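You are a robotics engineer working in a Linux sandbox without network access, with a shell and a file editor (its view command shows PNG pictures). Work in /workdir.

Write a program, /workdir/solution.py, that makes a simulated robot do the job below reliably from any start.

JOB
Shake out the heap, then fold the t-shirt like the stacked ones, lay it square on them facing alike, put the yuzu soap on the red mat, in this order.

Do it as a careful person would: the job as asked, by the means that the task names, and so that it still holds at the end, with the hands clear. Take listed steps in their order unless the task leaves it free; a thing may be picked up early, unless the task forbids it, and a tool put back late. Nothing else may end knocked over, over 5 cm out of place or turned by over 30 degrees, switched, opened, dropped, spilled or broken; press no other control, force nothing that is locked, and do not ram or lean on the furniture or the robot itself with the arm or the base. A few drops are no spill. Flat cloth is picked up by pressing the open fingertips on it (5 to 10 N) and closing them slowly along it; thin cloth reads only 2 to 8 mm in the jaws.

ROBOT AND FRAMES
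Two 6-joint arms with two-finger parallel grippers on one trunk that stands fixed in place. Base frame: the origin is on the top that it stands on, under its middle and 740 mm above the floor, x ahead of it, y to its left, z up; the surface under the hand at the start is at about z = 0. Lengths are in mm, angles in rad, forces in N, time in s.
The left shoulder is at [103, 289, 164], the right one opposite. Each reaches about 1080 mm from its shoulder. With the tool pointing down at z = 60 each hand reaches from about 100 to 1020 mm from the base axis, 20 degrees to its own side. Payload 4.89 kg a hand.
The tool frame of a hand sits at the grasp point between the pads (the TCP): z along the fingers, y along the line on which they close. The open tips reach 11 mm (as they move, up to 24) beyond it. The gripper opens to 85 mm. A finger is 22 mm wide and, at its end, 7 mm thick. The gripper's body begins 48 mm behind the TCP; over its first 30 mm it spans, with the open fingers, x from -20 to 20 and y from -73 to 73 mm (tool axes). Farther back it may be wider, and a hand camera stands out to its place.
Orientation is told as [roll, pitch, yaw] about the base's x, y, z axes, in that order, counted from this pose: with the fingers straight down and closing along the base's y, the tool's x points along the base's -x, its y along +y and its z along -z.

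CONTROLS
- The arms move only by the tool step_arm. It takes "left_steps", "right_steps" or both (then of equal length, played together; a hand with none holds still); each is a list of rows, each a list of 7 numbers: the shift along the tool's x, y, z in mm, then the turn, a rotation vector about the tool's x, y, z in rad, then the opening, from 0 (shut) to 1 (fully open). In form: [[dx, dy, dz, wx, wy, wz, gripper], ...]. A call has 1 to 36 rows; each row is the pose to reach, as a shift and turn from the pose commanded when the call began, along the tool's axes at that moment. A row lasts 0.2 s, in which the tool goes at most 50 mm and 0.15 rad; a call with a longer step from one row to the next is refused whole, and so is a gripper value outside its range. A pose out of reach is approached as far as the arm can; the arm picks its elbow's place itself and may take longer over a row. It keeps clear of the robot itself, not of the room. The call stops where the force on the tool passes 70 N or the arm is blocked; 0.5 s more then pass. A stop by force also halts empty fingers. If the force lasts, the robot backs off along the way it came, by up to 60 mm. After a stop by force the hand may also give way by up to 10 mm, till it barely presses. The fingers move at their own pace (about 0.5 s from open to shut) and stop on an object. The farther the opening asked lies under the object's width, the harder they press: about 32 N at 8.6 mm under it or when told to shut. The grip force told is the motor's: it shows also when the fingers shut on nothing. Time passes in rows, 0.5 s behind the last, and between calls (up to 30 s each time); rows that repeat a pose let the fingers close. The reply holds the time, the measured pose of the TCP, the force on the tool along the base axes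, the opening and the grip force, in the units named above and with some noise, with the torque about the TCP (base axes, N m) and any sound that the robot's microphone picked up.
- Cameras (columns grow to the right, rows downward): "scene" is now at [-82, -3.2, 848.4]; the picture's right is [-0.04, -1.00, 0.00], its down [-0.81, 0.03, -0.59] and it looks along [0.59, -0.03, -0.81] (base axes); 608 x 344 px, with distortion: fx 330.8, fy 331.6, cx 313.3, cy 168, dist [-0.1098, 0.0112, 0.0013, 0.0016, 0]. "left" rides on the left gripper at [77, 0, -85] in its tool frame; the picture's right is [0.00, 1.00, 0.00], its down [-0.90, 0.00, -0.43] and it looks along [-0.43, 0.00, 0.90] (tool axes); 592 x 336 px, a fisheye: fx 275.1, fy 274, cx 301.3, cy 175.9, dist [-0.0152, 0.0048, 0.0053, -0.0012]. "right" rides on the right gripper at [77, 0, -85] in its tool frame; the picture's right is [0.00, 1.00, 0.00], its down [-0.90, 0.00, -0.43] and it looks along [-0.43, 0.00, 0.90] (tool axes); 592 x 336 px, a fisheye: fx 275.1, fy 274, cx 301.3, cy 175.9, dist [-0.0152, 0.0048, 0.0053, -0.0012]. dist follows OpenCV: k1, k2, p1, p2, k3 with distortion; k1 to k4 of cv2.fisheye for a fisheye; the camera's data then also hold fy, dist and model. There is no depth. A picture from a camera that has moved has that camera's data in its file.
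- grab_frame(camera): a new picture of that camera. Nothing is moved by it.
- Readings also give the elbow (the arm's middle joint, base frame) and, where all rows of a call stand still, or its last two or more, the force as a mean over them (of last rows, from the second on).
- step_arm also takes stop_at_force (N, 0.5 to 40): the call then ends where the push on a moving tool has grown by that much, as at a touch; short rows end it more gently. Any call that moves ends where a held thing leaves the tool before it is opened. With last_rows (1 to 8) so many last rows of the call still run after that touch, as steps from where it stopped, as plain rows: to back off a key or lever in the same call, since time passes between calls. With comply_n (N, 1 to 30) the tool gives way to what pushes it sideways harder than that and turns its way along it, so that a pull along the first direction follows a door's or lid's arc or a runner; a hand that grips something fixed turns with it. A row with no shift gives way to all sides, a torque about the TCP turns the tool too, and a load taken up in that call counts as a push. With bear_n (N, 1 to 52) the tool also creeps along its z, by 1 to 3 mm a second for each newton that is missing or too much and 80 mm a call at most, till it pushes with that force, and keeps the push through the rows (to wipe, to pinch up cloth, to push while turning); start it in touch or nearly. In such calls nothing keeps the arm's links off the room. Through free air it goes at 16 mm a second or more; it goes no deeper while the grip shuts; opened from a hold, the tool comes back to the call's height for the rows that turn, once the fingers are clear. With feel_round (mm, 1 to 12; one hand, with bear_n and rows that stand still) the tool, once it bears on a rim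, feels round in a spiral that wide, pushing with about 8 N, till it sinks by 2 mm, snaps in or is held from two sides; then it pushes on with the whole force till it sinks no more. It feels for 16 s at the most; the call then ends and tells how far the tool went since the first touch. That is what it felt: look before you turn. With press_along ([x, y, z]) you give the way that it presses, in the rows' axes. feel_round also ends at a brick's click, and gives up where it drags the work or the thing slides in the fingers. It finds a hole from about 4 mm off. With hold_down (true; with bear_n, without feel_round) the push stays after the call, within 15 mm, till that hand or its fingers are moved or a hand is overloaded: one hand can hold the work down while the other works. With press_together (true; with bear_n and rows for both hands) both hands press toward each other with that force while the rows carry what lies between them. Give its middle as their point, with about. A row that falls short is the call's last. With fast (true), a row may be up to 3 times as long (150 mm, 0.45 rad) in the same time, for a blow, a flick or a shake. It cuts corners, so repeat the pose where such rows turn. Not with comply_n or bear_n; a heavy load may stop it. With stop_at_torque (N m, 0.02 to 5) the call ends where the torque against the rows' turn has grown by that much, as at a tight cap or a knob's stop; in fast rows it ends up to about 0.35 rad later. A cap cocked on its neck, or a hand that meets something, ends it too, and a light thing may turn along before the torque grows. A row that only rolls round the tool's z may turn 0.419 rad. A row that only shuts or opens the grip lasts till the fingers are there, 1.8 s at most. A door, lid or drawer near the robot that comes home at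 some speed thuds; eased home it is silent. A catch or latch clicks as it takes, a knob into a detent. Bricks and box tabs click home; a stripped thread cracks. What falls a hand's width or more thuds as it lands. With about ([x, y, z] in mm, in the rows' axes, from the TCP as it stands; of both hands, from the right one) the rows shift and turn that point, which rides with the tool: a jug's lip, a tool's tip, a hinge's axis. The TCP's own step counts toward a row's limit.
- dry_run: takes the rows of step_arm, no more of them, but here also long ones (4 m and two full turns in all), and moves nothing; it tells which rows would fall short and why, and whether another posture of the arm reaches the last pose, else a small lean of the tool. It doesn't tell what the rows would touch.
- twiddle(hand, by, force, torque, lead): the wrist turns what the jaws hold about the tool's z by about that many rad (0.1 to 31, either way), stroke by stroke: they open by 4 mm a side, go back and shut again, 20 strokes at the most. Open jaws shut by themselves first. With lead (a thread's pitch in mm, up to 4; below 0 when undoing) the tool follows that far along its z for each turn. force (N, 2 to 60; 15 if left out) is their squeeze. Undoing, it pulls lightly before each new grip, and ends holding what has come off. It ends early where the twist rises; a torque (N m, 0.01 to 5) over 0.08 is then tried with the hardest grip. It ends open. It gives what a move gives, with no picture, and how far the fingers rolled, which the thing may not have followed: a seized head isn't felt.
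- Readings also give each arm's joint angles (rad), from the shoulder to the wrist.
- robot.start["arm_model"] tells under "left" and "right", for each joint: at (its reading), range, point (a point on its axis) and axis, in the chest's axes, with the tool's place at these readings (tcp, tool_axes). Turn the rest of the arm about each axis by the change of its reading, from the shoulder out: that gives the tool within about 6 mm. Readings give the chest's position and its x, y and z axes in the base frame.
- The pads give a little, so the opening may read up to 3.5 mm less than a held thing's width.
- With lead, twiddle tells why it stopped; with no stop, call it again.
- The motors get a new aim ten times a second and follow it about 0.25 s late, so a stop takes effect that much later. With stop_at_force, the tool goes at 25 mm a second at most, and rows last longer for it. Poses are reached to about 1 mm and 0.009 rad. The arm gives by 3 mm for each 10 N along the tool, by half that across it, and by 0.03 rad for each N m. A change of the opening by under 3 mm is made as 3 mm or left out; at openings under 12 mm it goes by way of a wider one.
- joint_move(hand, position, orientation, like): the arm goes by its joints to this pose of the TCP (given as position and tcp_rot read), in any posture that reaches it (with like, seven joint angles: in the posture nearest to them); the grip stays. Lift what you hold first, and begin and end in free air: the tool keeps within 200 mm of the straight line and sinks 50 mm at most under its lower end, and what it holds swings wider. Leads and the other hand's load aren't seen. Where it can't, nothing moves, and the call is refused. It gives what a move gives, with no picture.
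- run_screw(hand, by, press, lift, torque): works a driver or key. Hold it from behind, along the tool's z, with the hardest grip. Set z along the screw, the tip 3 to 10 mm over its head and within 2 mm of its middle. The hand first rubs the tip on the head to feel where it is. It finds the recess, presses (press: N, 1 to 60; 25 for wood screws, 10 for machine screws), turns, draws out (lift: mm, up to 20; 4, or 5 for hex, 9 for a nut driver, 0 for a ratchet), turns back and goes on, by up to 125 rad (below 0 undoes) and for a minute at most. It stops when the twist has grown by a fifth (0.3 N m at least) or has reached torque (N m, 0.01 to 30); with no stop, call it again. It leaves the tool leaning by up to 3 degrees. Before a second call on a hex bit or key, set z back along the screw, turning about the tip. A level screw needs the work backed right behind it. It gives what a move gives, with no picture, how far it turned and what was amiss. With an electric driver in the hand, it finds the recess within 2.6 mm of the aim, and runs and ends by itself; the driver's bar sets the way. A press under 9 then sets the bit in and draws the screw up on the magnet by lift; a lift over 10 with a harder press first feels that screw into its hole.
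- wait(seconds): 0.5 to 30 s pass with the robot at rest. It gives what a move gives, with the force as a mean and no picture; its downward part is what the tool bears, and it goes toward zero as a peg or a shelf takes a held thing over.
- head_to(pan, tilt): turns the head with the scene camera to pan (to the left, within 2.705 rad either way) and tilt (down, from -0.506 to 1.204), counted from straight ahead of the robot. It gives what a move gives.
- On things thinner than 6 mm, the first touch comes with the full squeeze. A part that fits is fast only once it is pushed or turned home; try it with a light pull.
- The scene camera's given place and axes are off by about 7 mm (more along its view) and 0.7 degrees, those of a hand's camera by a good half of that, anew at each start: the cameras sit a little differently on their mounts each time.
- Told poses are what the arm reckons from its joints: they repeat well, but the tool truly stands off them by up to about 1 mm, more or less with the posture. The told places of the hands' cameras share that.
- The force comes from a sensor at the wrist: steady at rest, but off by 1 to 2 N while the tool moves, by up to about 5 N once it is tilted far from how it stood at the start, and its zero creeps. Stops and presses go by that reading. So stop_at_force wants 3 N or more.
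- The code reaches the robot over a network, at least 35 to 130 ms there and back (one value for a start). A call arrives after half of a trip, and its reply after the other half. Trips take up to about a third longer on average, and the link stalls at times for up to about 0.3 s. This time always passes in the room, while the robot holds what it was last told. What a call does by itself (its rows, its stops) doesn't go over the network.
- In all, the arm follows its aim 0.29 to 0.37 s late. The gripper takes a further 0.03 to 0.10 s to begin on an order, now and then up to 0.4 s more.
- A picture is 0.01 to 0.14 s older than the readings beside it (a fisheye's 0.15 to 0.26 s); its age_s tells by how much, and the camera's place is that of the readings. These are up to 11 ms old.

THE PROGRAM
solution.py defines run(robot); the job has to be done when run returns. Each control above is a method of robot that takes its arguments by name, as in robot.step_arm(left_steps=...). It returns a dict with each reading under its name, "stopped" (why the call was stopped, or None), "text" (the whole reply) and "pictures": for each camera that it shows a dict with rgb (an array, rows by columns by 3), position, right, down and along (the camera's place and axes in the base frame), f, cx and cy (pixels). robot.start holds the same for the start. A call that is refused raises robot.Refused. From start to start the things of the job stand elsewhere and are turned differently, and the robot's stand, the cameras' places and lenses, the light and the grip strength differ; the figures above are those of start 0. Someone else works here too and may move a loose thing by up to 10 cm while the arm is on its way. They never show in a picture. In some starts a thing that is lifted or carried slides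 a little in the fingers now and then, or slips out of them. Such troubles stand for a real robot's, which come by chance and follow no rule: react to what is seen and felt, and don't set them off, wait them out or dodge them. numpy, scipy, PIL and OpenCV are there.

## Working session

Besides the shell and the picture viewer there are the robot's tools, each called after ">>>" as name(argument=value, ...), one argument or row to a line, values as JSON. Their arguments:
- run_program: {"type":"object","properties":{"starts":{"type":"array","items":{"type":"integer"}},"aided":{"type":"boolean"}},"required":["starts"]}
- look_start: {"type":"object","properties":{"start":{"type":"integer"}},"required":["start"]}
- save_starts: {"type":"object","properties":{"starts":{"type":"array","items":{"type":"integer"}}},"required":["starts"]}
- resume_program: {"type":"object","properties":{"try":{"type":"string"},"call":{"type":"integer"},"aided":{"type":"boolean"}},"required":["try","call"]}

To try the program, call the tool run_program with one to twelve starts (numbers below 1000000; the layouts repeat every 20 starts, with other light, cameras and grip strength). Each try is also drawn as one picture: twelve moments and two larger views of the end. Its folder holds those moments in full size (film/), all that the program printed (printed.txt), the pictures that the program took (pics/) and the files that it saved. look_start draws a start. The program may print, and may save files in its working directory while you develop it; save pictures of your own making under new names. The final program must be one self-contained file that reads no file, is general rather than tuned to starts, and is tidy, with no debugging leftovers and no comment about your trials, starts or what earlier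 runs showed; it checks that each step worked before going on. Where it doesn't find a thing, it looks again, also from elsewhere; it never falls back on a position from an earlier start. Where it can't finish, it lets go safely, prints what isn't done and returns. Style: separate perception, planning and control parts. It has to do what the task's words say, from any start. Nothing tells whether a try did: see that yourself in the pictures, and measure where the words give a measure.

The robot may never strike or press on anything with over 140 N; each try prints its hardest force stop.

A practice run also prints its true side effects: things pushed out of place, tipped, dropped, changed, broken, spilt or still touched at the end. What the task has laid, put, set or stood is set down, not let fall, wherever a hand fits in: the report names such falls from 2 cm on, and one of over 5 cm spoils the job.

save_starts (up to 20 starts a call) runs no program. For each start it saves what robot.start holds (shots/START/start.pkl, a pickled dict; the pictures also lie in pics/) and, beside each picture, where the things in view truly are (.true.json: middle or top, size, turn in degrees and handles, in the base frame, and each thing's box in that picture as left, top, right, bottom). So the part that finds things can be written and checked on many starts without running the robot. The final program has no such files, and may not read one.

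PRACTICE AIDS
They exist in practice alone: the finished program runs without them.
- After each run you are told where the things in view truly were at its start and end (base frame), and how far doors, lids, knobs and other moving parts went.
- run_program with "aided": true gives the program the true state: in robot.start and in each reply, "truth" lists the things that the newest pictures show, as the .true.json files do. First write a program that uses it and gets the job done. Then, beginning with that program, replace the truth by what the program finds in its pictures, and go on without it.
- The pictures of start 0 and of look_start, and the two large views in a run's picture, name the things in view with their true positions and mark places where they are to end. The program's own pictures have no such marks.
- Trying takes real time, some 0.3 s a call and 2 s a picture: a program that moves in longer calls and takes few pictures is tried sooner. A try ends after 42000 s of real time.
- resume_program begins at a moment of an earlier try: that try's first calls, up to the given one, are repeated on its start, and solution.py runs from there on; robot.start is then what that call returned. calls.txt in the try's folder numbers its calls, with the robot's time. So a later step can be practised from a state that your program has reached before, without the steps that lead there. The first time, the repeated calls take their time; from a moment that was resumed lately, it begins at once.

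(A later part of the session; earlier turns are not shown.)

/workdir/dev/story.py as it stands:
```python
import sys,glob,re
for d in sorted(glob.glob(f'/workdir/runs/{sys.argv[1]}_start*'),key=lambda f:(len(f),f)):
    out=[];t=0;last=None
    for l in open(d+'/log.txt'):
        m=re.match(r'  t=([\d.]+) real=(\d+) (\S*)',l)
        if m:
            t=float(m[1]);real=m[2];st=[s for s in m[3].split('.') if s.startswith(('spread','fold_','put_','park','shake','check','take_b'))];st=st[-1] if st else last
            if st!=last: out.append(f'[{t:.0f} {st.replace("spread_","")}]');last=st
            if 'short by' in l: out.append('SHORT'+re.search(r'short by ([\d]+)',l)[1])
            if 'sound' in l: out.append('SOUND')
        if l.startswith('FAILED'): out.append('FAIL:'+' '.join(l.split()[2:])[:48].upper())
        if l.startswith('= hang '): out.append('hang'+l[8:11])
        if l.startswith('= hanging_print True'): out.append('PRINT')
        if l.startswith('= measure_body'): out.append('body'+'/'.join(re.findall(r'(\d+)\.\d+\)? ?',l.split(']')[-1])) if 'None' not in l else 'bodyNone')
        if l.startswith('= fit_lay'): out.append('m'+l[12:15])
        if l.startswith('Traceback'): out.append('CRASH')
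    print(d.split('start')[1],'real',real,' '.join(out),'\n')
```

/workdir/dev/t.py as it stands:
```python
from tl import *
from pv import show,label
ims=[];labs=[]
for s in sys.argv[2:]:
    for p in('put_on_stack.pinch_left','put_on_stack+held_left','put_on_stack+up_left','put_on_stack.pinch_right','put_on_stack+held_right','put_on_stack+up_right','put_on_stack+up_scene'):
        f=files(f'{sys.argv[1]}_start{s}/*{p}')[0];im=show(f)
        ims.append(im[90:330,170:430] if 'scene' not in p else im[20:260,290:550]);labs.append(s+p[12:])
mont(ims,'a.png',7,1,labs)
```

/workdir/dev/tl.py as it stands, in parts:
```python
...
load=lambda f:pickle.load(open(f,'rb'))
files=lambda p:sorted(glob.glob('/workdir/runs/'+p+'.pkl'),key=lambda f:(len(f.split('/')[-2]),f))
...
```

```bash
cd /workdir/dev; python3 story.py 013; python3 pile2.py 013 b.png; python3 t.py 013 23 26 27 21 20; grep -n "put_on_stack" ../runs/013_start27/log.txt | head -20; sed -n 120,140p ../runs/013_start27/calls.txt | cut -c1-150
```

```text
20 real 3428 [7 park_soap] [34 shake_out] [37 across] hang540 [86 further] m.93 [88 across] hang521 [127 further] m.94 [131 by_sleeves] hang519 [158 further] m.95 [161 by_hem] hang331 PRINT hang336 [207 fold_sides] body464/342/2 [210 fold_side] [222 fold_sides] [224 fold_side] [236 fold_in_half] body479/202/17 [255 put_on_stack] body246/205/5 [279 check_pile] FAIL:NO SQUARELY FOLDED SHIRT SHOWS ON TOP OF THE STA 

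21 real 2967 [7 park_soap] [32 shake_out] [35 across] hang419 [88 further] m.97 [91 by_hem] hang340 [114 fold_sides] body483/350/10 [118 fold_side] [131 fold_sides] [133 fold_side] [146 fold_in_half] body487/205/5 [167 put_on_stack] body256/210/9 [198 check_pile] FAIL:NO SQUARELY FOLDED SHIRT SHOWS ON TOP OF THE STA FAIL:NO SQUARELY FOLDED SHIRT SHOWS ON TOP OF THE STA [221 put_down] FAIL:SQUARELY FOLDED SHIRT SHOWS ON TOP OF THE STACK 

23 real 2861 [8 park_soap] [38 shake_out] [40 across] hang521 [88 further] m.96 [91 by_hem] hang337 [112 fold_sides] body482/347/2 [115 fold_side] [127 fold_sides] [130 fold_side] [141 fold_in_half] body485/187/7 [160 put_on_stack] body247/200/5 [189 check_pile] [206 put_soap_on_mat] 

24 real 3411 [8 park_soap] [32 shake_out] [35 across] hang524 [85 further] m.92 [87 across] hang555 [123 further] m.94 [126 by_sleeves] hang518 [148 further] m.97 [152 by_hem] hang338 PRINT hang336 [200 fold_sides] body471/347/2 [202 fold_side] [214 fold_sides] [216 fold_side] [228 fold_in_half] body475/167/27 [246 put_on_stack] body250/177/7 [268 check_pile] 

26 real 3117 [8 park_soap] [36 shake_out] [38 across] hang508 [90 further] m.95 [94 by_sleeves] hang522 [116 further] m.94 [119 by_hem] hang328 [141 fold_sides] body466/340/2 [144 fold_side] [156 fold_sides] [159 fold_side] [178 fold_in_half] body472/187/7 [197 put_on_stack] body247/190/7 [223 check_pile] [240 put_soap_on_mat] 

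27 real 2900 [7 park_soap] [35 shake_out] [38 across] hang561 [91 further] m.97 [94 by_sleeves] hang525 [117 further] m.96 [120 by_hem] hang330 [143 fold_sides] body476/345/7 [146 fold_side] [159 fold_sides] [162 fold_side] [174 fold_in_half] body485/182/5 [193 put_on_stack] body250/190/10 [218 check_pile] FAIL:NO SQUARELY FOLDED SHIRT SHOWS ON TOP OF THE STA FAIL:NO SQUARELY FOLDED SHIRT SHOWS ON TOP OF THE STA [240 put_down] FAIL:SQUARELY FOLDED SHIRT SHOWS ON TOP OF THE STACK 

29 real 3698 [7 park_soap] [34 shake_out] [37 across] hang424 [86 further] m.88 [90 across] hang525 [126 further] m.94 [129 across] hang500 [168 further] m.93 [171 by_sleeves] hang491 [192 further] m.96 [195 by_hem] hang340 [217 fold_sides] body481/342/2 [219 fold_side] [234 fold_sides] [237 fold_side] [249 fold_in_half] body482/195/10 [268 put_on_stack] body242/205/5 [292 check_pile] FAIL:NO SQUARELY FOLDED SHIRT SHOWS ON TOP OF THE STA 

32 real 3138 [8 park_soap] [33 shake_out] [36 across] hang531 [87 further] m.95 [90 by_sleeves] hang538 [114 further] m.96 [117 by_hem] hang330 [139 fold_sides] body479/345/2 [141 fold_side] [156 fold_sides] [158 fold_side] [170 fold_in_half] body480/195/12 [189 put_on_stack] body247/207/7 [218 check_pile] FAIL:IN ROW 4 (RIGHT HAND): THE HELD THING LEFT THE T [227 put_down] FAIL:IN ROW 4 (RIGHT HAND): THE HELD THING LEFT THE T 

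33 real 2162 [7 park_soap] [31 shake_out] [34 across] hang516 [82 further] m.79 [83 shake_out] [86 across] hang514 [133 further] m.97 [136 by_hem] FAIL:STOPPED IN ROW 1 (LEFT HAND): THE HELD THING LEF [146 put_down] FAIL:IN ROW 1 (LEFT HAND): THE HELD THING LEFT THE TO 

34 real 3324 [9 park_soap] [35 shake_out] [38 across] hang451 [89 further] m.87 [92 across] hang512 [128 further] m.91 [131 by_sleeves] hang359 [154 further] m.86 [157 by_sleeves] hang426 [178 further] m.85 [181 across] hang446 [217 further] m.94 [220 by_hem] hang330 PRINT 

35 real 3488 [7 park_soap] [34 shake_out] [36 across] hang464 [86 further] m.82 [89 across] hang504 [128 further] m.88 [131 by_sleeves] hang516 [159 further] m.97 [162 by_hem] hang349 [184 fold_sides] body482/347/5 [187 fold_side] [199 fold_sides] [202 fold_side] [215 fold_in_half] body487/190/12 [234 put_on_stack] body250/197/7 [263 check_pile] FAIL:NO SQUARELY FOLDED SHIRT SHOWS ON TOP OF THE STA 

38 real 3553 [9 park_soap] FAIL:STOPPED IN ROW 7 (LEFT HAND): THE HELD THING LEF [52 shake_out] [56 across] hang417 [107 further] m.91 [111 across] hang464 [148 further] m.94 [151 across] hang509 [189 further] m.96 [192 by_hem] hang334 [214 fold_sides] body472/342/2 [217 fold_side] [230 fold_sides] [233 fold_side] [247 fold_in_half] body482/182/12 [266 put_on_stack] body245/187/7 FAIL:THE JAWS DID NOT GET HOLD OF THE CLOTH 

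20/d083_ stack [-3.3 -5. ] 238 216 pile along [-142. -124.  108.  125.] across [-136. -121.   93.  103.] None
          corners seen [ 96. 102.] [-107.   82.] [ -79. -131.] [114. -96.] true [106. 102.] [-137.   53.] [ -78. -130.] [129. -82.] z 64.0 112.0 own [107.  47.] [110. -48.] [ 18. -95.] [-23.  16.] [ 23. -87.]
20/d084_ stack [-3.3 -5. ] 238 216 pile along [-143. -125.  107.  124.] across [-136. -121.   92.  103.] None
          corners seen [ 96. 101.] [-113.   80.] [ -81. -131.] [114. -96.] true [106. 102.] [-137.   53.] [ -78. -130.] [129. -82.] z 64.0 112.0 own [107.  47.] [110. -48.] [ 18. -95.] [-23.  16.] [ 23. -87.]
20/d085_ stack [-3.3 -5. ] 238 216 pile along [-117. -106.  110.  126.] across [-136. -122.   92.  103.] None
          corners seen [ 97. 100.] [-104.   81.] [ -77. -132.] [113. -97.] true [106. 102.] [-137.   53.] [ -78. -130.] [129. -82.] z 64.0 112.0 own [107.  47.] [110. -48.] [ 18. -95.] [-23.  16.] [ 23. -87.]
21/d065_ stack [-2.  -4.6] 239 217 pile along [-151. -128.  103.  123.] across [-106.  -95.  199.  221.] None
          corners seen [ 21. 210.] [-151.  163.] [-109.  -91.] [121. -86.] true [  7. 259.] [-160.  191.] [-25. -66.] [124. -80.] z 45.0 92.0 own [92. 46.] [105. -43.] [-76. 168.] [-82. 142.] [-49. 238.]
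21/d066_ stack [-2.  -4.6] 239 217 pile along [-158. -133.  101.  122.] across [-107.  -96.  201.  222.] None
          corners seen [ 15. 211.] [-158.  166.] [-111.  -93.] [119. -88.] true [  7. 259.] [-160.  191.] [-25. -66.] [124. -80.] z 45.0 92.0 own [92. 46.] [105. -43.] [-76. 168.] [-82. 142.] [-49. 238.]
21/d067_ stack [-2.  -4.6] 239 217 pile along [-134. -116.  104.  124.] across [-105.  -95.  197.  219.] None
          corners seen [ 25. 207.] [-134.  167.] [-105.  -92.] [121. -86.] true [  7. 259.] [-160.  191.] [-25. -66.] [124. -80.] z 45.0 92.0 own [92. 46.] [105. -43.] [-76. 168.] [-82. 142.] [-49. 238.]
23/d067_ stack [-0.8 -6.1] 240 217 pile along [-119. -113.  113.  123.] across [-114. -106.   89.   98.] ('box', 244, 210, 1, 'fill', np.float64(0.92), 'print', [-57.0, 6.0])
          corners seen [120.  86.] [-112.   83.] [-111. -112.] [117. -86.] true [124.  90.] [-111.   84.] [-112. -107.] [118. -82.] z 62.0 84.0 own [118.  30.] [107. -48.] [-0. 29.] [ -2. -61.] [99. 17.]
24/d083_ stack [-3.  -6.3] 239 216 pile along [-138. -121.  103.  117.] across [-107.  -99.   91.   99.] None
          corners seen [115.  77.] [-130.   75.] [-111.  -90.] [ 84. -99.] true [115.  81.] [-125.   74.] [-82. -84.] [ 89. -99.] z 70.0 131.0 own [110.  27.] [ 97. -20.] [-63.  78.] [-26.  44.] [ 45. -50.]
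24/d084_ stack [-3.  -6.3] 239 216 pile along [-136. -120.  102.  118.] across [-108.  -99.   91.   99.] ('box', 253, 205, -2, 'fill', np.float64(0.85), 'print', [-73.0, -36.0])
          corners seen [115.  77.] [-128.   74.] [-115.  -90.] [  82. -100.] true [115.  81.] [-125.   74.] [-82. -84.] [ 89. -99.] z 70.0 131.0 own [110.  27.] [ 97. -20.] [-63.  78.] [-26.  44.] [ 45. -50.]
26/d069_ stack [1.9 0. ] 238 216 pile along [-130. -113.  106.  121.] across [-121. -107.   91.  100.] ('box', 241, 211, 8, 'fill', np.float64(0.9), 'print', [-49.0, -12.0])
          corners seen [109.  85.] [-126.   67.] [ -91. -112.] [119. -94.] true [107.  89.] [-130.   66.] [ -94. -121.] [120. -93.] z 61.0 89.0 own [108.  24.] [106. -36.] [ 9. 36.] [-13. -32.] [94. 21.]
27/d068_ stack [ 0.9 -4.3] 239 217 pile along [-124. -112.  110.  119.] across [-104.  -95.  205.  226.] None
          corners seen [ 42. 205.] [-121.  194.] [-106.  -91.] [119. -94.] true [ 12. 263.] [-131.  224.] [-20. -65.] [121. -91.] z 43.0 91.0 own [110.  16.] [106. -26.] [ 17. 168.] [-75. 138.] [-40. 245.]
27/d069_ stack [ 0.9 -4.3] 239 217 pile along [-130. -116.  110.  121.] across [-106.  -96.  206.  227.] None
          corners seen [ 36. 206.] [-127.  196.] [-106.  -94.] [120. -95.] true [ 12. 263.] [-131.  224.] [-20. -65.] [121. -91.] z 43.0 91.0 own [110.  16.] [106. -26.] [ 17. 168.] [-75. 138.] [-40. 245.]
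27/d070_ stack [ 0.9 -4.3] 239 217 pile along [-119. -108.  111.  120.] across [-104.  -94.  202.  223.] None
          corners seen [ 47. 202.] [-114.  193.] [-104.  -89.] [119. -94.] true [ 12. 263.] [-131.  224.] [-20. -65.] [121. -91.] z 43.0 91.0 own [110.  16.] [106. -26.] [ 17. 168.] [-75. 138.] [-40. 245.]
29/d080_ stack [ 1.2 -2.7] 240 217 pile along [-129. -112.  119.  129.] across [-129. -115.   90.  101.] None
          corners seen [129.  84.] [-99.  86.] [ -77. -122.] [ 122. -101.] true [127.  88.] [-123.   62.] [ -78. -122.] [ 128. -101.] z 65.0 114.0 own [106.  19.] [117. -59.] [-34.  27.] [ -1. -55.] [ 35. -80.]
29/d081_ stack [ 1.2 -2.7] 240 217 pile along [-127. -113.  117.  129.] across [-128. -115.   90.  100.] None
          corners seen [129.  84.] [-105.   85.] [ -77. -124.] [ 121. -101.] true [127.  88.] [-123.   62.] [ -78. -122.] [ 128. -101.] z 65.0 114.0 own [106.  19.] [117. -59.] [-34.  27.] [ -1. -55.] [ 35. -80.]
29/d082_ stack [ 1.2 -2.7] 240 217 pile along [-110. -103.  119.  130.] across [-129. -114.   91.  101.] None
          corners seen [129.  85.] [-98.  85.] [ -76. -122.] [ 122. -100.] true [127.  88.] [-123.   62.] [ -78. -122.] [ 128. -101.] z 65.0 114.0 own [106.  19.] [117. -59.] [-34.  27.] [ -1. -55.] [ 35. -80.]
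32/d069_ stack [ 1.2 -5.7] 239 217 pile along [-131. -112.  119.  127.] across [-129. -114.   90.   99.] ('box', 258, 219, 9, 'fill', np.float64(0.83), 'print', [-81.0, -26.0])
          corners seen [121.  85.] [-129.   55.] [-106.  -92.] [121. -97.] true [120.  91.] [-129.   61.] [ -69. -123.] [118. -89.] z 65.0 124.0 own [106.  25.] [103. -48.] [-18.  25.] [-12. -74.] [ 36. -52.]
35/d074_ stack [-0.6 -5.6] 239 217 pile along [-180. -162.  112.  124.] across [-106.  -97.  204.  228.] None
          corners seen [123.  75.] [-178.  182.] [-109.  -91.] [ 119. -101.] true [131.  69.] [-121.  268.] [-233.  146.] [ 100. -101.] z 41.0 92.0 own [101.  -1.] [111. -56.] [-133.  159.] [-163.  120.] [-163.  229.]
35/d075_ stack [-0.6 -5.6] 239 217 pile along [-222. -197.  110.  123.] across [-107.  -97.  205.  230.] None
          corners seen [120.  77.] [-206.  179.] [-112.  -90.] [ 119. -101.] true [131.  69.] [-121.  268.] [-233.  146.] [ 100. -101.] z 41.0 92.0 own [101.  -1.] [111. -56.] [-133.  159.] [-163.  120.] [-163.  229.]
35/d076_ stack [-0.6 -5.6] 239 217 pile along [-138. -119.  113.  124.] across [-105.  -97.  203.  226.] None
          corners seen [123.  77.] [-112.  226.] [-108.  -90.] [ 119. -101.] true [131.  69.] [-121.  268.] [-233.  146.] [ 100. -101.] z 41.0 92.0 own [101.  -1.] [111. -56.] [-133.  159.] [-163.  120.] [-163.  229.]
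181:  t=193.4 real=2329 put_on_stack.look_at_stack l:[400. 338. 425.] F[-1. -0. -0.] w30.0 r:[ 406. -377.  400.] F[ 0.  0. -1.] w85.2 
182:PIC d056_put_on_stack.look_at_stack_right
185:  t=195.2 real=2333 put_on_stack.look_at_shirt l:[400. 340. 423.] F[-0. -1.  0.] w30.0 r:[ 400. -130.  423.] F[ 0. -0. -0.] w29.6 
186:PIC d057_put_on_stack.look_at_shirt_scene 0.25 [[288.0, 87.0, 7.0], [307.0, 40.0, 6.0], [384.0, 119.0, 21.0], [414.0, 27.0, 13.0]] [302.0, 73.0, 2.0]
189:  t=197.8 real=2338 put_on_stack.pinch l:[307. 147. 109.] F[-0. -0.  1.] w56.4 r:[310.   1. 110.] F[0. 0. 0.] w56.4 
190:PIC d058_put_on_stack.pinch_left
192:PIC d059_put_on_stack.pinch_right
194:  t=200.0 real=2365 put_on_stack.pinch l:[307. 146.  25.] F[ 1.  1. 11.] w58.0 r:[308.  -0.  25.] F[ 2. -1. 10.] w58.0 
197:  t=202.5 real=2433 put_on_stack.pinch l:[326. 146.  29.] F[-2. -0.  2.] w6.8 r:[326.  -0.  29.] F[-1. -0.  5.] w7.2 
198:PIC d060_put_on_stack+held_left
199:PIC d061_put_on_stack+held_right
200:  t=209.2 real=2585 put_on_stack l:[ 285. -329.  272.] F[-0. -0.  0.] w4.0 r:[ 314. -471.  272.] F[-0.  1. -0.] w4.0 
201:PIC d062_put_on_stack+up_scene 0.27 [[255.0, -354.0, 264.0], [282.0, -436.0, 261.0], [394.0, -205.0, 23.0], [308.0, -249.0, 25.0]] [328.0, -136.0, 3.0]
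202:PIC d063_put_on_stack+up_left
203:PIC d064_put_on_stack+up_right
204:  t=211.9 real=2661 put_on_stack l:[ 488. -290.   81.] F[-0. -0.  1.] w4.0 r:[ 517. -431.   81.] F[-2.  1.  0.] w4.0 
205:PIC d065_put_on_stack.let_go+down_scene 0.34 [[474.0, -332.0, 93.0], [505.0, -394.0, 76.0], [393.0, -206.0, 21.0], [308.0, -252.0, 27.0]] [324.0, -140.0, 2.0]
206:PIC d066_put_on_stack.let_go+down_left
207:PIC d067_put_on_stack.let_go+down_right
208:  t=214.5 real=2704 put_on_stack.let_go l:[ 524. -282.  190.] F[ 0. -1.  0.] w30.4 r:[ 552. -423.  190.] F[ 0.  0. -0.] w29.6 
120 188.4 s grab_frame
121 188.5 s grab_frame
122 190.6 s step_arm
123 193.4 s step_arm
124 193.4 s grab_frame
125 195.2 s step_arm
126 195.3 s grab_frame
127 197.8 s step_arm
128 198.1 s grab_frame
129 198.2 s grab_frame
130 200.0 s step_arm
131 202.5 s step_arm
132 202.6 s grab_frame
133 202.6 s grab_frame
134 209.2 s step_arm
135 209.3 s grab_frame
136 209.3 s grab_frame
137 209.4 s grab_frame
138 211.9 s step_arm
139 212.0 s grab_frame
140 212.1 s grab_frame
```

View /workdir/dev/b.png

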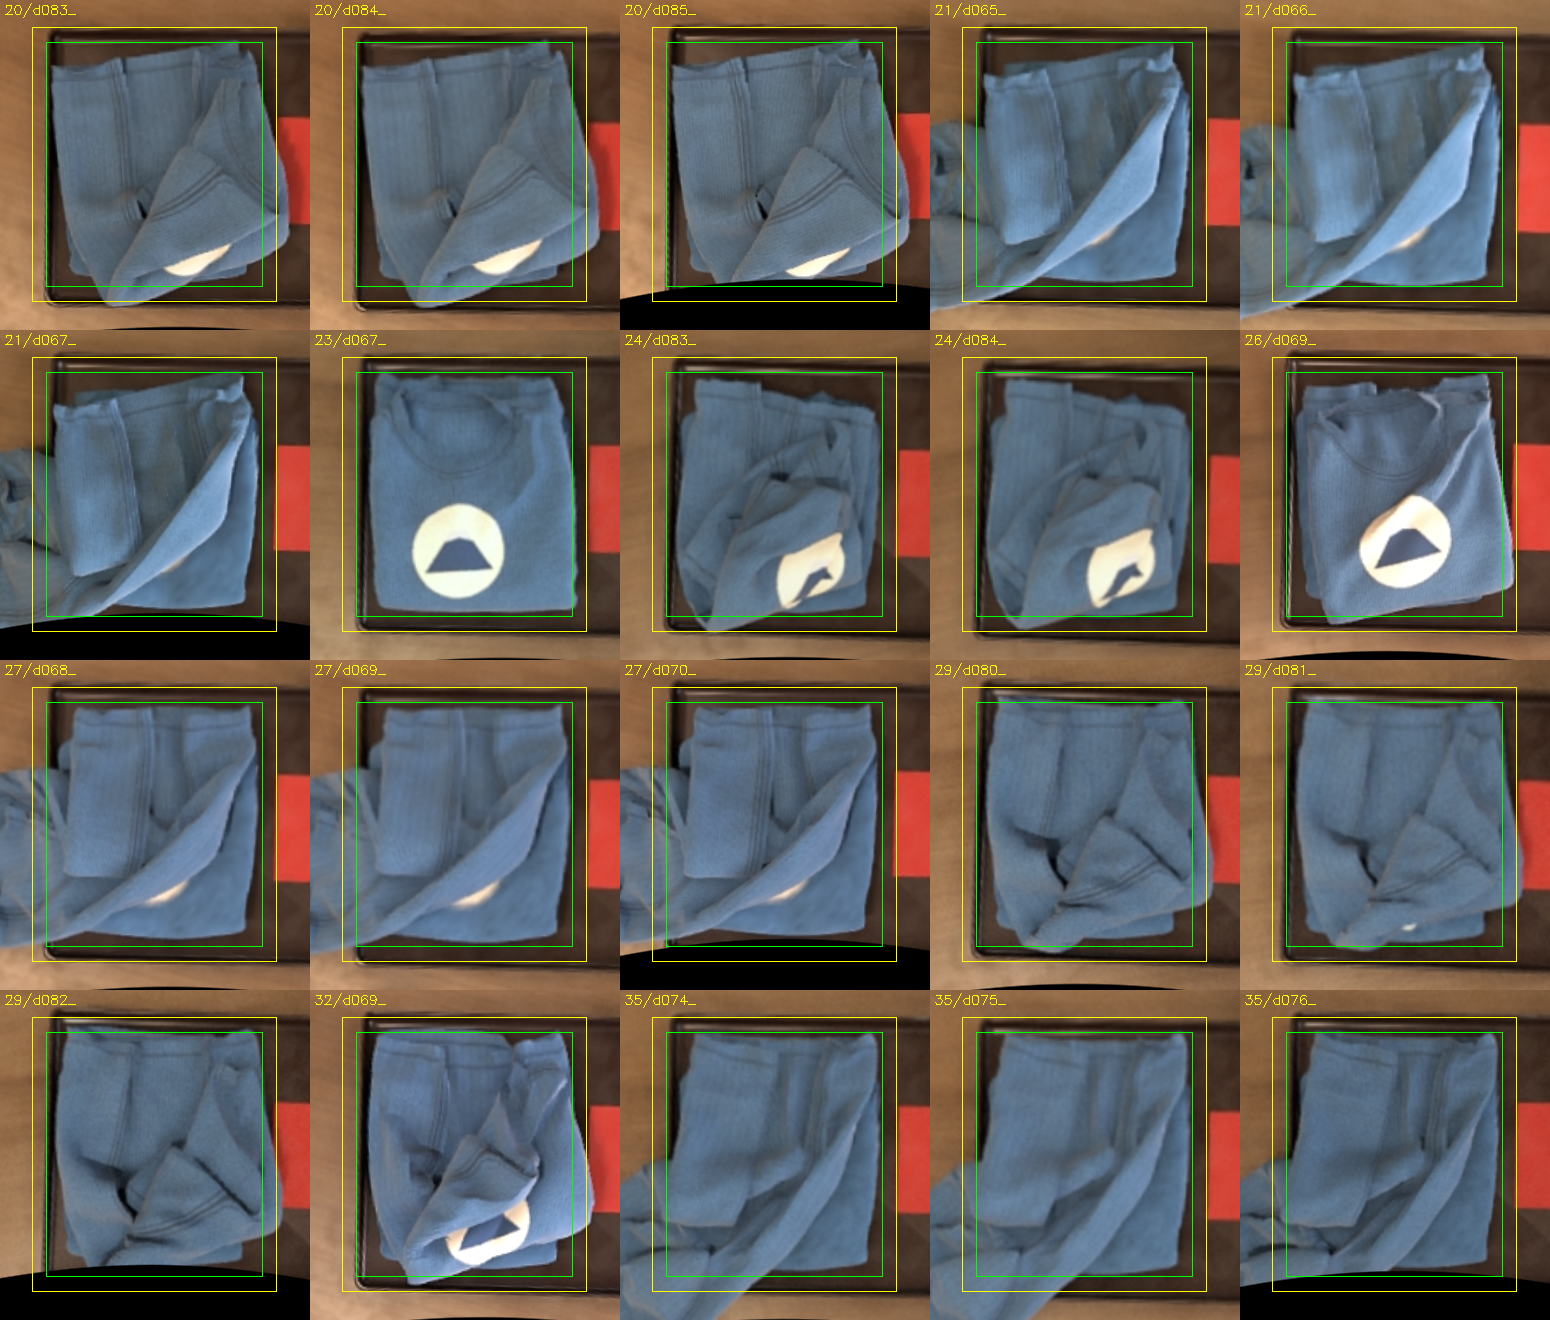

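View /workdir/dev/a.png

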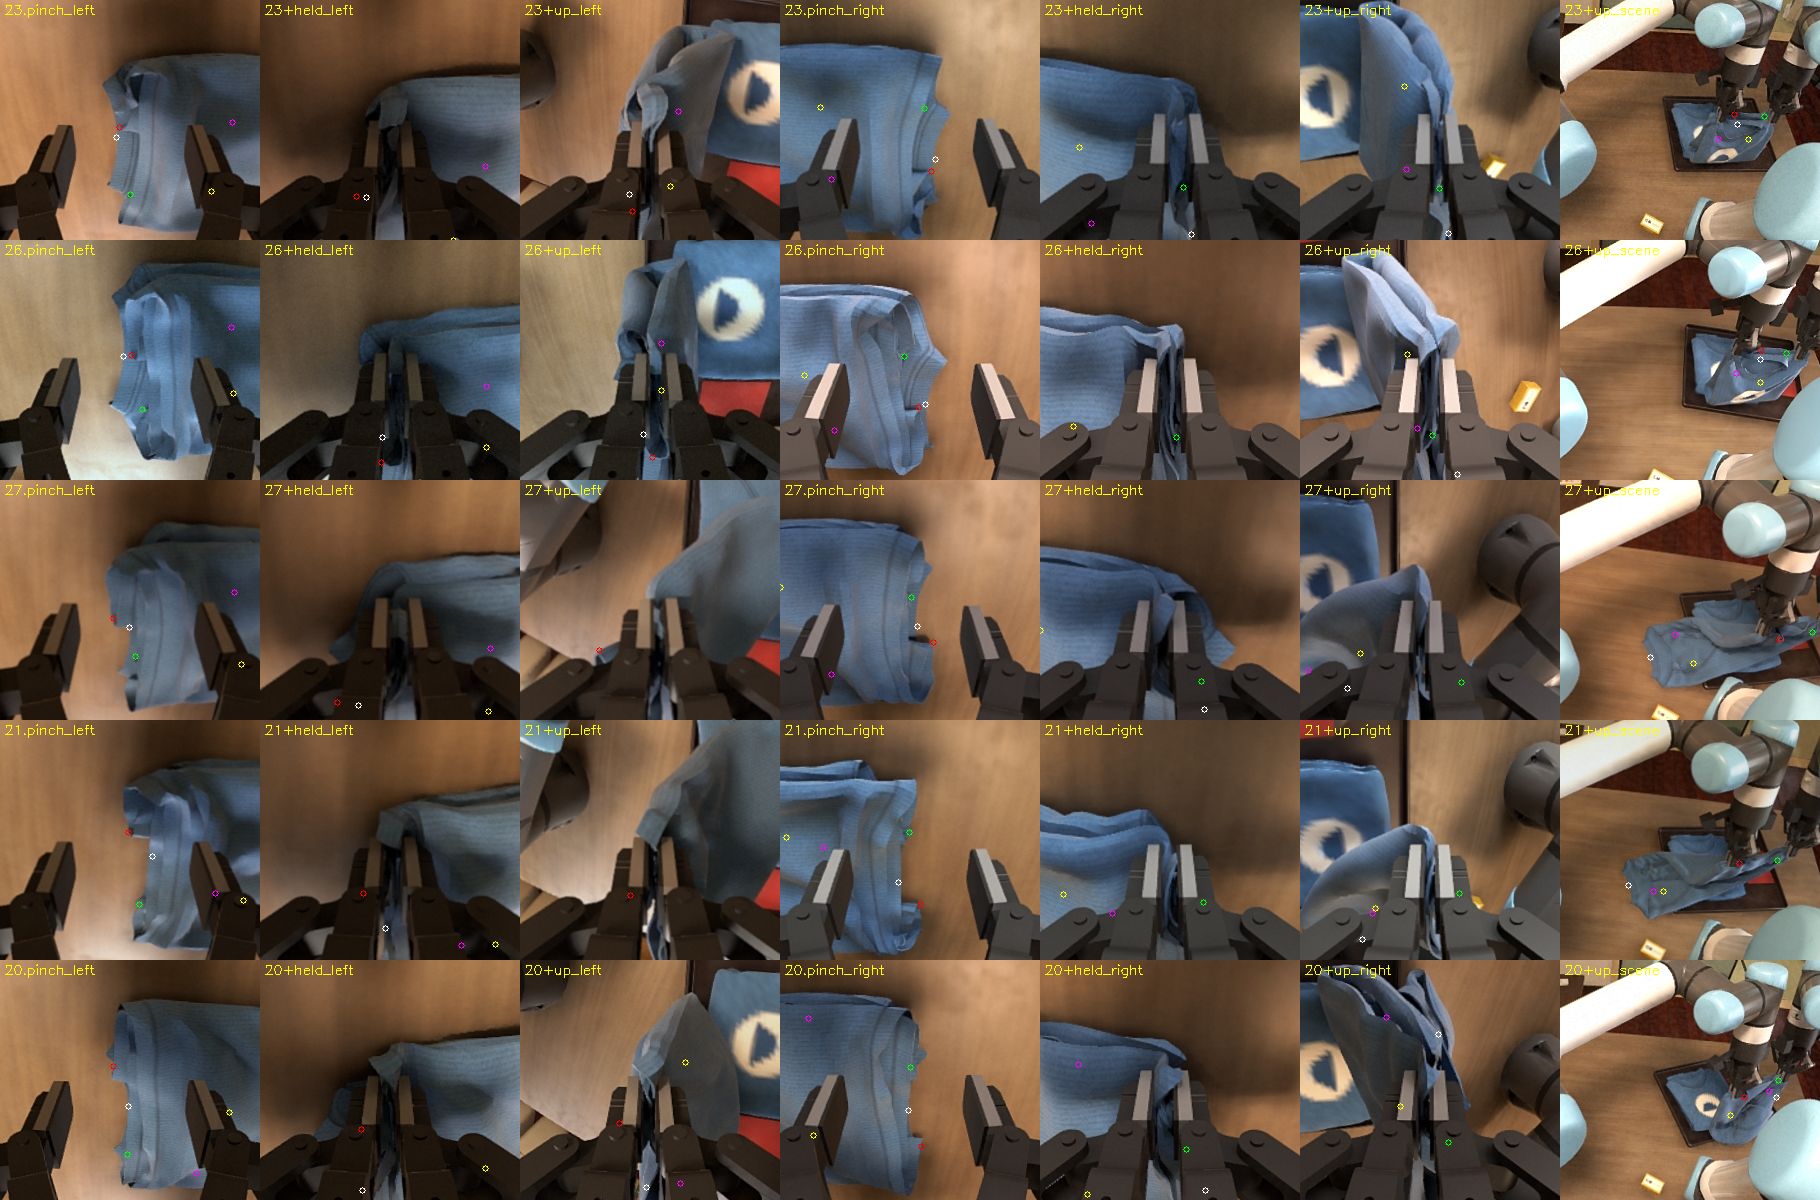

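```bash
cd /workdir/dev; for s in 20 21 23 24 26 27 29 32 35 38; do echo == $s; grep -A22 "PIC.*put_on_stack.look_at_shirt_scene" ../runs/013_start$s/log.txt | grep -v "^PIC.*\(left\|right\)" | head -11 | cut -c1-210; done; python3 - <<'P'
from tl import *
for s in (20,21,23,26,27):
    d=load(files(f'013_start{s}/*put_on_stack+held_left')[0]); r=d['reading']
    print(s,{k:v for k,v in r.items() if any(q in k for q in('torque','ft_force','tcp_rot','position','grip'))})
P
```

```text
== 20
PIC d072_put_on_stack.look_at_shirt_scene 0.27 [[283.0, 114.0, 6.0], [296.0, 19.0, 14.0], [373.0, -19.0, 10.0], [380.0, 84.0, 27.0]] [296.0, 71.0, 2.0]
= measure_body (([404.56  67.56] [-1.   -0.03] 246.06 205.06) 5.00)
= end_pinches {l:([322.95 147.27] [-1.   -0.03] [-0.03  1.  ] 38.00) r:([330.44 -12.25] [-1.   -0.03] [ 0.03 -1.  ] 38.00)}
  t=259.1 real=3157 put_on_stack.pinch l:[296. 146. 109.] F[ 0. -0. -1.] w56.3 r:[300. -13. 110.] F[1. 1. 0.] w56.0 
= refit [322.95 147.27] -> [-1.56 -0.76]
= refit [330.44 -12.25] -> [ 0.01 -0.26]
  t=261.0 real=3177 put_on_stack.pinch l:[294. 145.  24.] F[2. 1. 9.] w57.6 r:[304. -12.  25.] F[ 2. -1. 10.] w57.3 
= tip_height 4.98
= tip_height 5.58
  t=263.5 real=3227 put_on_stack.pinch l:[312. 146.  29.] F[-1. -1.  4.] w6.1 r:[322. -12.  28.] F[-1.  1.  3.] w8.0 
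  t=270.2 real=3337 put_on_stack l:[ 335. -336.  268.] F[-1.  2. -2.] w5.8 r:[ 396. -480.  271.] F[ 1.  1. -0.] w4.8 
== 21
PIC d053_put_on_stack.look_at_shirt_scene 0.27 [[275.0, 110.0, 5.0], [289.0, 28.0, 5.0], [361.0, 45.0, 8.0], [394.0, 36.0, 11.0]] [297.0, 85.0, 2.0]
= measure_body (([400.41  75.67] [-1.   -0.04] 256.26 210.23) 9.89)
= end_pinches {l:([305.44 147.2 ] [-1.   -0.04] [-0.04  1.  ] 38.00) r:([318.23  -4.75] [-1.   -0.04] [ 0.04 -1.  ] 38.00)}
  t=171.5 real=2213 put_on_stack.pinch l:[276. 146. 109.] F[-1. -1.  0.] w56.4 r:[288.  -5. 110.] F[-1.  0.  0.] w55.9 
= refit [305.44 147.2 ] -> [ 2.92 -2.3 ]
= refit [318.23  -4.75] -> [ 5.9  -3.23]
  t=173.5 real=2236 put_on_stack.pinch l:[281. 144.  24.] F[ 1.  0. 11.] w57.5 r:[297.  -9.  24.] F[ 2. -1. 11.] w57.2 
= tip_height 5.18
= tip_height 5.18
  t=176.8 real=2326 put_on_stack.pinch l:[300. 145.  29.] F[-2.  0.  3.] w7.3 r:[315.  -8.  28.] F[-1.  1.  3.] w4.3 
  t=178.9 real=2383 put_on_stack.pinch l:[300. 145.  29.] F[-2. -0.  3.] w7.3 r:[295.  -9. 109.] F[-0.  0. -0.] w55.6 
== 23
PIC d055_put_on_stack.look_at_shirt_scene 0.26 [[295.0, 95.0, 5.0], [305.0, 20.0, 15.0], [392.0, 104.0, 12.0], [387.0, 21.0, 14.0]] [292.0, 82.0, 2.0]
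= measure_body (([416.46  68.84] [-1.   -0.01] 247.15 200.05) 5.03)
= end_pinches {l:([332.97 144.6 ] [-1.   -0.01] [-0.01  1.  ] 38.00) r:([340.5   -9.73] [-1.   -0.01] [ 0.01 -1.  ] 38.00)}
  t=163.7 real=1985 put_on_stack.pinch l:[304. 144. 109.] F[ 0. -0.  0.] w56.8 r:[312.  -9. 110.] F[-0.  1.  0.] w56.0 
= refit [332.97 144.6 ] -> [-9.14 -9.8 ]
= refit [340.5   -9.73] -> [-7.52  5.79]
  t=165.5 real=2015 put_on_stack.pinch l:[298. 134.  26.] F[ 3.  1. 13.] w58.3 r:[306.  -4.  25.] F[ 2. -0. 11.] w57.6 
= tip_height 6.88
= tip_height 6.08
  t=168.0 real=2088 put_on_stack.pinch l:[316. 135.  30.] F[ 0. -0.  1.] w4.4 r:[324.  -4.  31.] F[-3. -1.  3.] w8.0 
  t=170.1 real=2154 put_on_stack.pinch l:[295. 134. 109.] F[ 0. -1. -0.] w56.8 r:[324.  -4.  32.] F[-3. -1.  2.] w7.6 
== 24
PIC d072_put_on_stack.look_at_shirt_scene 0.24 [[294.0, 140.0, 7.0], [291.0, 97.0, 5.0], [403.0, 146.0, 28.0], [364.0, 152.0, 10.0]] [292.0, 96.0, 2.0]
= measure_body (([409.42 100.91] [-1.   -0.01] 250.27 177.55) 7.50)
= end_pinches {l:([332.98 169.7 ] [-1.   -0.01] [-0.01  1.  ] 38.00) r:([320.5   32.78] [-1.   -0.01] [ 0.01 -1.  ] 38.00)}
  t=250.0 real=3156 put_on_stack.pinch l:[304. 171. 109.] F[-1. -0. -0.] w56.3 r:[291.  33. 110.] F[ 0.  1. -0.] w56.0 
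= refit [332.98 169.7 ] -> [-4.51 -2.38]
= refit [320.5   32.78] -> [-4.43  5.79]
  t=251.8 real=3174 put_on_stack.pinch l:[302. 167.  25.] F[ 2. -0. 10.] w58.0 r:[290.  38.  25.] F[ 2. -1. 12.] w57.7 
= tip_height 5.78
= tip_height 5.48
  t=254.3 real=3233 put_on_stack.pinch l:[320. 167.  30.] F[-2.  1.  4.] w7.3 r:[308.  38.  29.] F[-2.  1.  4.] w6.7 
  t=260.3 real=3332 put_on_stack l:[ 413. -218.  270.] F[ 0.  0. -0.] w3.9 r:[ 357. -334.  273.] F[ 1. -0.  0.] w5.9 
== 26
PIC d058_put_on_stack.look_at_shirt_scene 0.26 [[302.0, 88.0, 4.0], [316.0, 31.0, 9.0], [382.0, 121.0, 9.0], [400.0, 54.0, 11.0]] [296.0, 86.0, 2.0]
= measure_body (([417.46  68.14] [-1.   -0.05] 247.68 190.26) 7.72)
= end_pinches {l:([332.58 135.13] [-1.   -0.05] [-0.05  1.  ] 38.00) r:([343.03  -7.38] [-1.   -0.05] [ 0.05 -1.  ] 38.00)}
  t=201.1 real=2475 put_on_stack.pinch l:[303. 132. 111.] F[0. 0. 0.] w56.2 r:[313.  -7. 110.] F[0. 0. 0.] w56.2 
= refit [332.58 135.13] -> [-7.57  9.43]
= refit [343.03  -7.38] -> [-1.54  7.21]
  t=203.1 real=2502 put_on_stack.pinch l:[299. 142.  25.] F[ 2.  2. 14.] w58.1 r:[315.  -2.  25.] F[ 2. -2. 10.] w58.1 
= tip_height 5.68
= tip_height 5.78
  t=205.6 real=2586 put_on_stack.pinch l:[317. 144.  30.] F[-1. -0.  3.] w6.3 r:[334.  -0.  29.] F[-2.  1.  3.] w8.5 
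  t=212.2 real=2738 put_on_stack l:[ 404. -308.  271.] F[ 0. -0.  0.] w5.9 r:[ 406. -454.  269.] F[ 1. -1.  1.] w7.0 
== 27
PIC d057_put_on_stack.look_at_shirt_scene 0.25 [[288.0, 87.0, 7.0], [307.0, 40.0, 6.0], [384.0, 119.0, 21.0], [414.0, 27.0, 13.0]] [302.0, 73.0, 2.0]
= measure_body (([412.44  71.28] [-1.    0.01] 250.13 190.00) 10.01)
= end_pinches {l:([335.5  147.21] [-1.    0.01] [0.01 1.  ] 38.00) r:([338.    0.3] [-1.    0.01] [-0.01 -1.  ] 38.00)}
  t=197.8 real=2338 put_on_stack.pinch l:[307. 147. 109.] F[-0. -0.  1.] w56.4 r:[310.   1. 110.] F[0. 0. 0.] w56.4 
= refit [335.5  147.21] -> [-1.49 -2.3 ]
= refit [338.    0.3] -> [-3.01 -0.16]
  t=200.0 real=2365 put_on_stack.pinch l:[307. 146.  25.] F[ 1.  1. 11.] w58.0 r:[308.  -0.  25.] F[ 2. -1. 10.] w58.0 
= tip_height 5.58
= tip_height 5.58
  t=202.5 real=2433 put_on_stack.pinch l:[326. 146.  29.] F[-2. -0.  2.] w6.8 r:[326.  -0.  29.] F[-1. -0.  5.] w7.2 
  t=209.2 real=2585 put_on_stack l:[ 285. -329.  272.] F[-0. -0.  0.] w4.0 r:[ 314. -471.  272.] F[-0.  1. -0.] w4.0 
== 29
PIC d069_put_on_stack.look_at_shirt_scene 0.27 [[302.0, 107.0, 15.0], [301.0, 21.0, 19.0], [384.0, 118.0, 13.0], [389.0, 39.0, 14.0]] [293.0, 80.0, 2.0]
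= measure_body (([416.16  79.02] [-1.   -0.01] 242.68 205.02) 5.00)
= end_pinches {l:([335.5 157.2] [-1.   -0.01] [-0.01  1.  ] 38.00) r:([337.96  -2.21] [-1.   -0.01] [ 0.01 -1.  ] 38.00)}
  t=272.6 real=3472 put_on_stack.pinch l:[306. 156. 110.] F[-1. -0. -0.] w56.8 r:[308.  -2. 110.] F[-0. -0.  1.] w56.0 
= refit [335.5 157.2] -> [-6.01 -0.84]
= refit [337.96  -2.21] -> [-7.49  5.8 ]
  t=274.5 real=3488 put_on_stack.pinch l:[302. 157.  25.] F[ 1.  0. 10.] w58.4 r:[304.   4.  25.] F[ 1. -2. 11.] w57.6 
= tip_height 5.28
= tip_height 5.58
  t=277.0 real=3525 put_on_stack.pinch l:[321. 158.  28.] F[-1. -0.  3.] w8.0 r:[322.   3.  30.] F[-2.  1.  4.] w6.1 
  t=283.4 real=3609 put_on_stack l:[ 378. -279.  272.] F[-0. -1. -0.] w4.8 r:[ 341. -428.  272.] F[-1. -1.  0.] w5.6 
== 32
PIC d057_put_on_stack.look_at_shirt_scene 0.26 [[298.0, 91.0, 8.0], [299.0, 9.0, 15.0], [382.0, 107.0, 11.0], [392.0, 9.0, 18.0]] [287.0, 65.0, 2.0]
= measure_body (([407.   64.6] [-1.   -0.04] 247.91 207.74) 7.49)
= end_pinches {l:([322.94 139.8 ] [-1.   -0.04] [-0.04  1.  ] 38.00) r:([338.03 -17.37] [-1.   -0.04] [ 0.04 -1.  ] 38.00)}
  t=193.2 real=2436 put_on_stack.pinch l:[293. 138. 110.] F[-1.  0.  1.] w56.7 r:[309. -17. 110.] F[-0.  0.  1.] w55.5 
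= refit [322.94 139.8 ] -> [ 1.42 -3.74]
= refit [338.03 -17.37] -> [-1.54  1.21]
  t=195.2 real=2463 put_on_stack.pinch l:[298. 134.  26.] F[ 2.  1. 13.] w57.9 r:[310. -17.  26.] F[ 3.  0. 12.] w57.3 
= tip_height 6.98
= tip_height 6.38
  t=197.7 real=2535 put_on_stack.pinch l:[316. 136.  30.] F[-1. -1.  3.] w3.6 r:[328. -16.  30.] F[-2.  2.  3.] w7.2 
  t=199.7 real=2592 put_on_stack.pinch l:[296. 135. 108.] F[-0.  0.  0.] w56.1 r:[328. -16.  30.] F[-2.  1.  3.] w7.2 
== 35
PIC d062_put_on_stack.look_at_shirt_scene 0.25 [[294.0, 74.0, 5.0], [286.0, 24.0, 14.0], [382.0, 60.0, 12.0], [402.0, 15.0, 17.0]] [300.0, 72.0, 2.0]
= measure_body (([421.57  63.04] [-1.    0.02] 250.27 197.56) 7.50)
= end_pinches {l:([335.66 137.23] [-1.    0.02] [0.02 1.  ] 38.00) r:([332.97  -9.55] [-1.    0.02] [-0.02 -1.  ] 38.00)}
  t=238.0 real=3109 put_on_stack.pinch l:[306. 138. 110.] F[-0. -1. -0.] w56.8 r:[303.  -9. 110.] F[0. 0. 0.] w56.0 
= refit [335.66 137.23] -> [-10.53   2.22]
= refit [332.97  -9.55] -> [-9.05  7.26]
  t=239.9 real=3128 put_on_stack.pinch l:[298. 140.  25.] F[ 1. -1. 10.] w57.7 r:[296.  -2.  25.] F[ 1. -0. 10.] w56.8 
= tip_height 5.58
= tip_height 5.28
  t=242.4 real=3172 put_on_stack.pinch l:[316. 140.  29.] F[-2. -0.  3.] w4.3 r:[314.  -2.  28.] F[-1.  1.  3.] w7.5 
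  t=244.5 real=3210 put_on_stack.pinch l:[296. 140. 109.] F[-0. -0. -1.] w55.7 r:[315.  -2.  28.] F[-1.  0.  4.] w7.5 
== 38
PIC d066_put_on_stack.look_at_shirt_scene 0.25 [[297.0, 97.0, 7.0], [298.0, 61.0, 4.0], [380.0, 147.0, 14.0], [380.0, 36.0, 14.0]] [288.0, 78.0, 2.0]
= measure_body (([412.65  82.93] [-1.  0.] 245.21 187.51) 7.50)
= end_pinches {l:([335.52 154.71] [-1.  0.] [0. 1.] 38.00) r:([328.    12.82] [-1.  0.] [-0. -1.] 38.00)}
  t=269.9 real=3241 put_on_stack.pinch l:[306. 155. 110.] F[ 0. -0. -0.] w56.0 r:[300.  13. 110.] F[ 0. -0.  0.] w56.9 
= refit [335.52 154.71] -> [-6.   6.7]
= refit [328.    12.82] -> [-7.5  7.3]
  t=271.9 real=3261 put_on_stack.pinch l:[303. 162.  25.] F[ 2.  1. 12.] w58.9 r:[293.  21.  25.] F[ 2. -1. 10.] w59.2 
= tip_height 5.48
= tip_height 5.78
  t=275.1 real=3327 put_on_stack.pinch l:[321. 162.  30.] F[-0. -0.  3.] w4.0 r:[312.  20.  31.] F[-2. -0.  4.] w7.2 
  t=277.3 real=3366 put_on_stack.pinch l:[301. 162. 108.] F[-0. -1. -1.] w56.0 r:[312.  20.  30.] F[-2. -0.  5.] w7.2 
20 {'left_position': [312.4, 145.9, 29.1], 'left_tcp_rot': [0.304, -0.002, -1.552], 'left_ft_force': [-1.3, -1.0, 3.7], 'left_wrist_torque': [0.16, -0.02, 0.04], 'left_gripper_width': 6.1, 'left_grip_force': 27.4, 'right_position': [322.2, -12.2, 28.5], 'right_tcp_rot': [-0.305, -0.004, 1.599], 'right_ft_force': [-1.4, 0.9, 3.1], 'right_wrist_torque': [-0.11, -0.01, -0.01], 'right_gripper_width': 8.0, 'right_grip_force': 5.1, 'chest position': [-0.2, 0.1, 164.1]}
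21 {'left_position': [299.8, 145.3, 28.7], 'left_tcp_rot': [0.293, -0.002, -1.531], 'left_ft_force': [-1.8, 0.1, 2.7], 'left_wrist_torque': [0.01, -0.18, -0.03], 'left_gripper_width': 7.3, 'left_grip_force': 5.2, 'right_position': [322.5, -8.3, 28.0], 'right_tcp_rot': [-0.298, -0.004, 1.611], 'right_ft_force': [-1.1, 1.7, 2.6], 'right_wrist_torque': [-0.23, 0.05, -0.06], 'right_gripper_width': 6.5, 'right_grip_force': 2.8, 'chest position': [-0.2, -0.1, 164.0]}
23 {'left_position': [326.8, 137.3, 30.8], 'left_tcp_rot': [0.295, -0.002, -1.553], 'left_ft_force': [-1.3, -0.4, 2.4], 'left_wrist_torque': [0.02, -0.06, 0.0], 'left_gripper_width': 6.8, 'left_grip_force': 4.4, 'right_position': [324.6, -3.7, 31.5], 'right_tcp_rot': [-0.302, -0.002, 1.592], 'right_ft_force': [-2.8, -1.4, 2.2], 'right_wrist_torque': [0.18, -0.3, 0.06], 'right_gripper_width': 7.6, 'right_grip_force': 5.8, 'chest position': [-0.0, 0.1, 164.1]}
26 {'left_position': [316.6, 143.6, 30.1], 'left_tcp_rot': [0.297, 0.003, -1.525], 'left_ft_force': [-1.3, -0.3, 2.8], 'left_wrist_torque': [-0.03, -0.04, -0.01], 'left_gripper_width': 6.3, 'left_grip_force': 6.3, 'right_position': [333.5, -0.5, 29.1], 'right_tcp_rot': [-0.302, 0.0, 1.62], 'right_ft_force': [-1.9, 1.3, 3.3], 'right_wrist_torque': [-0.11, -0.12, -0.01], 'right_gripper_width': 8.5, 'right_grip_force': 9.0, 'chest position': [-0.0, 0.0, 164.0]}
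27 {'left_position': [325.9, 145.6, 28.9], 'left_tcp_rot': [0.295, 0.004, -1.578], 'left_ft_force': [-1.5, -0.5, 2.0], 'left_wrist_torque': [0.02, -0.13, -0.01], 'left_gripper_width': 6.8, 'left_grip_force': 2.8, 'right_position': [326.3, -0.5, 29.2], 'right_tcp_rot': [-0.298, -0.002, 1.567], 'right_ft_force': [-0.9, -0.2, 4.7], 'right_wrist_torque': [0.07, 0.07, -0.01], 'right_gripper_width': 7.2, 'right_grip_force': 2.9, 'chest position': [0.0, 0.1, 163.9]}
```

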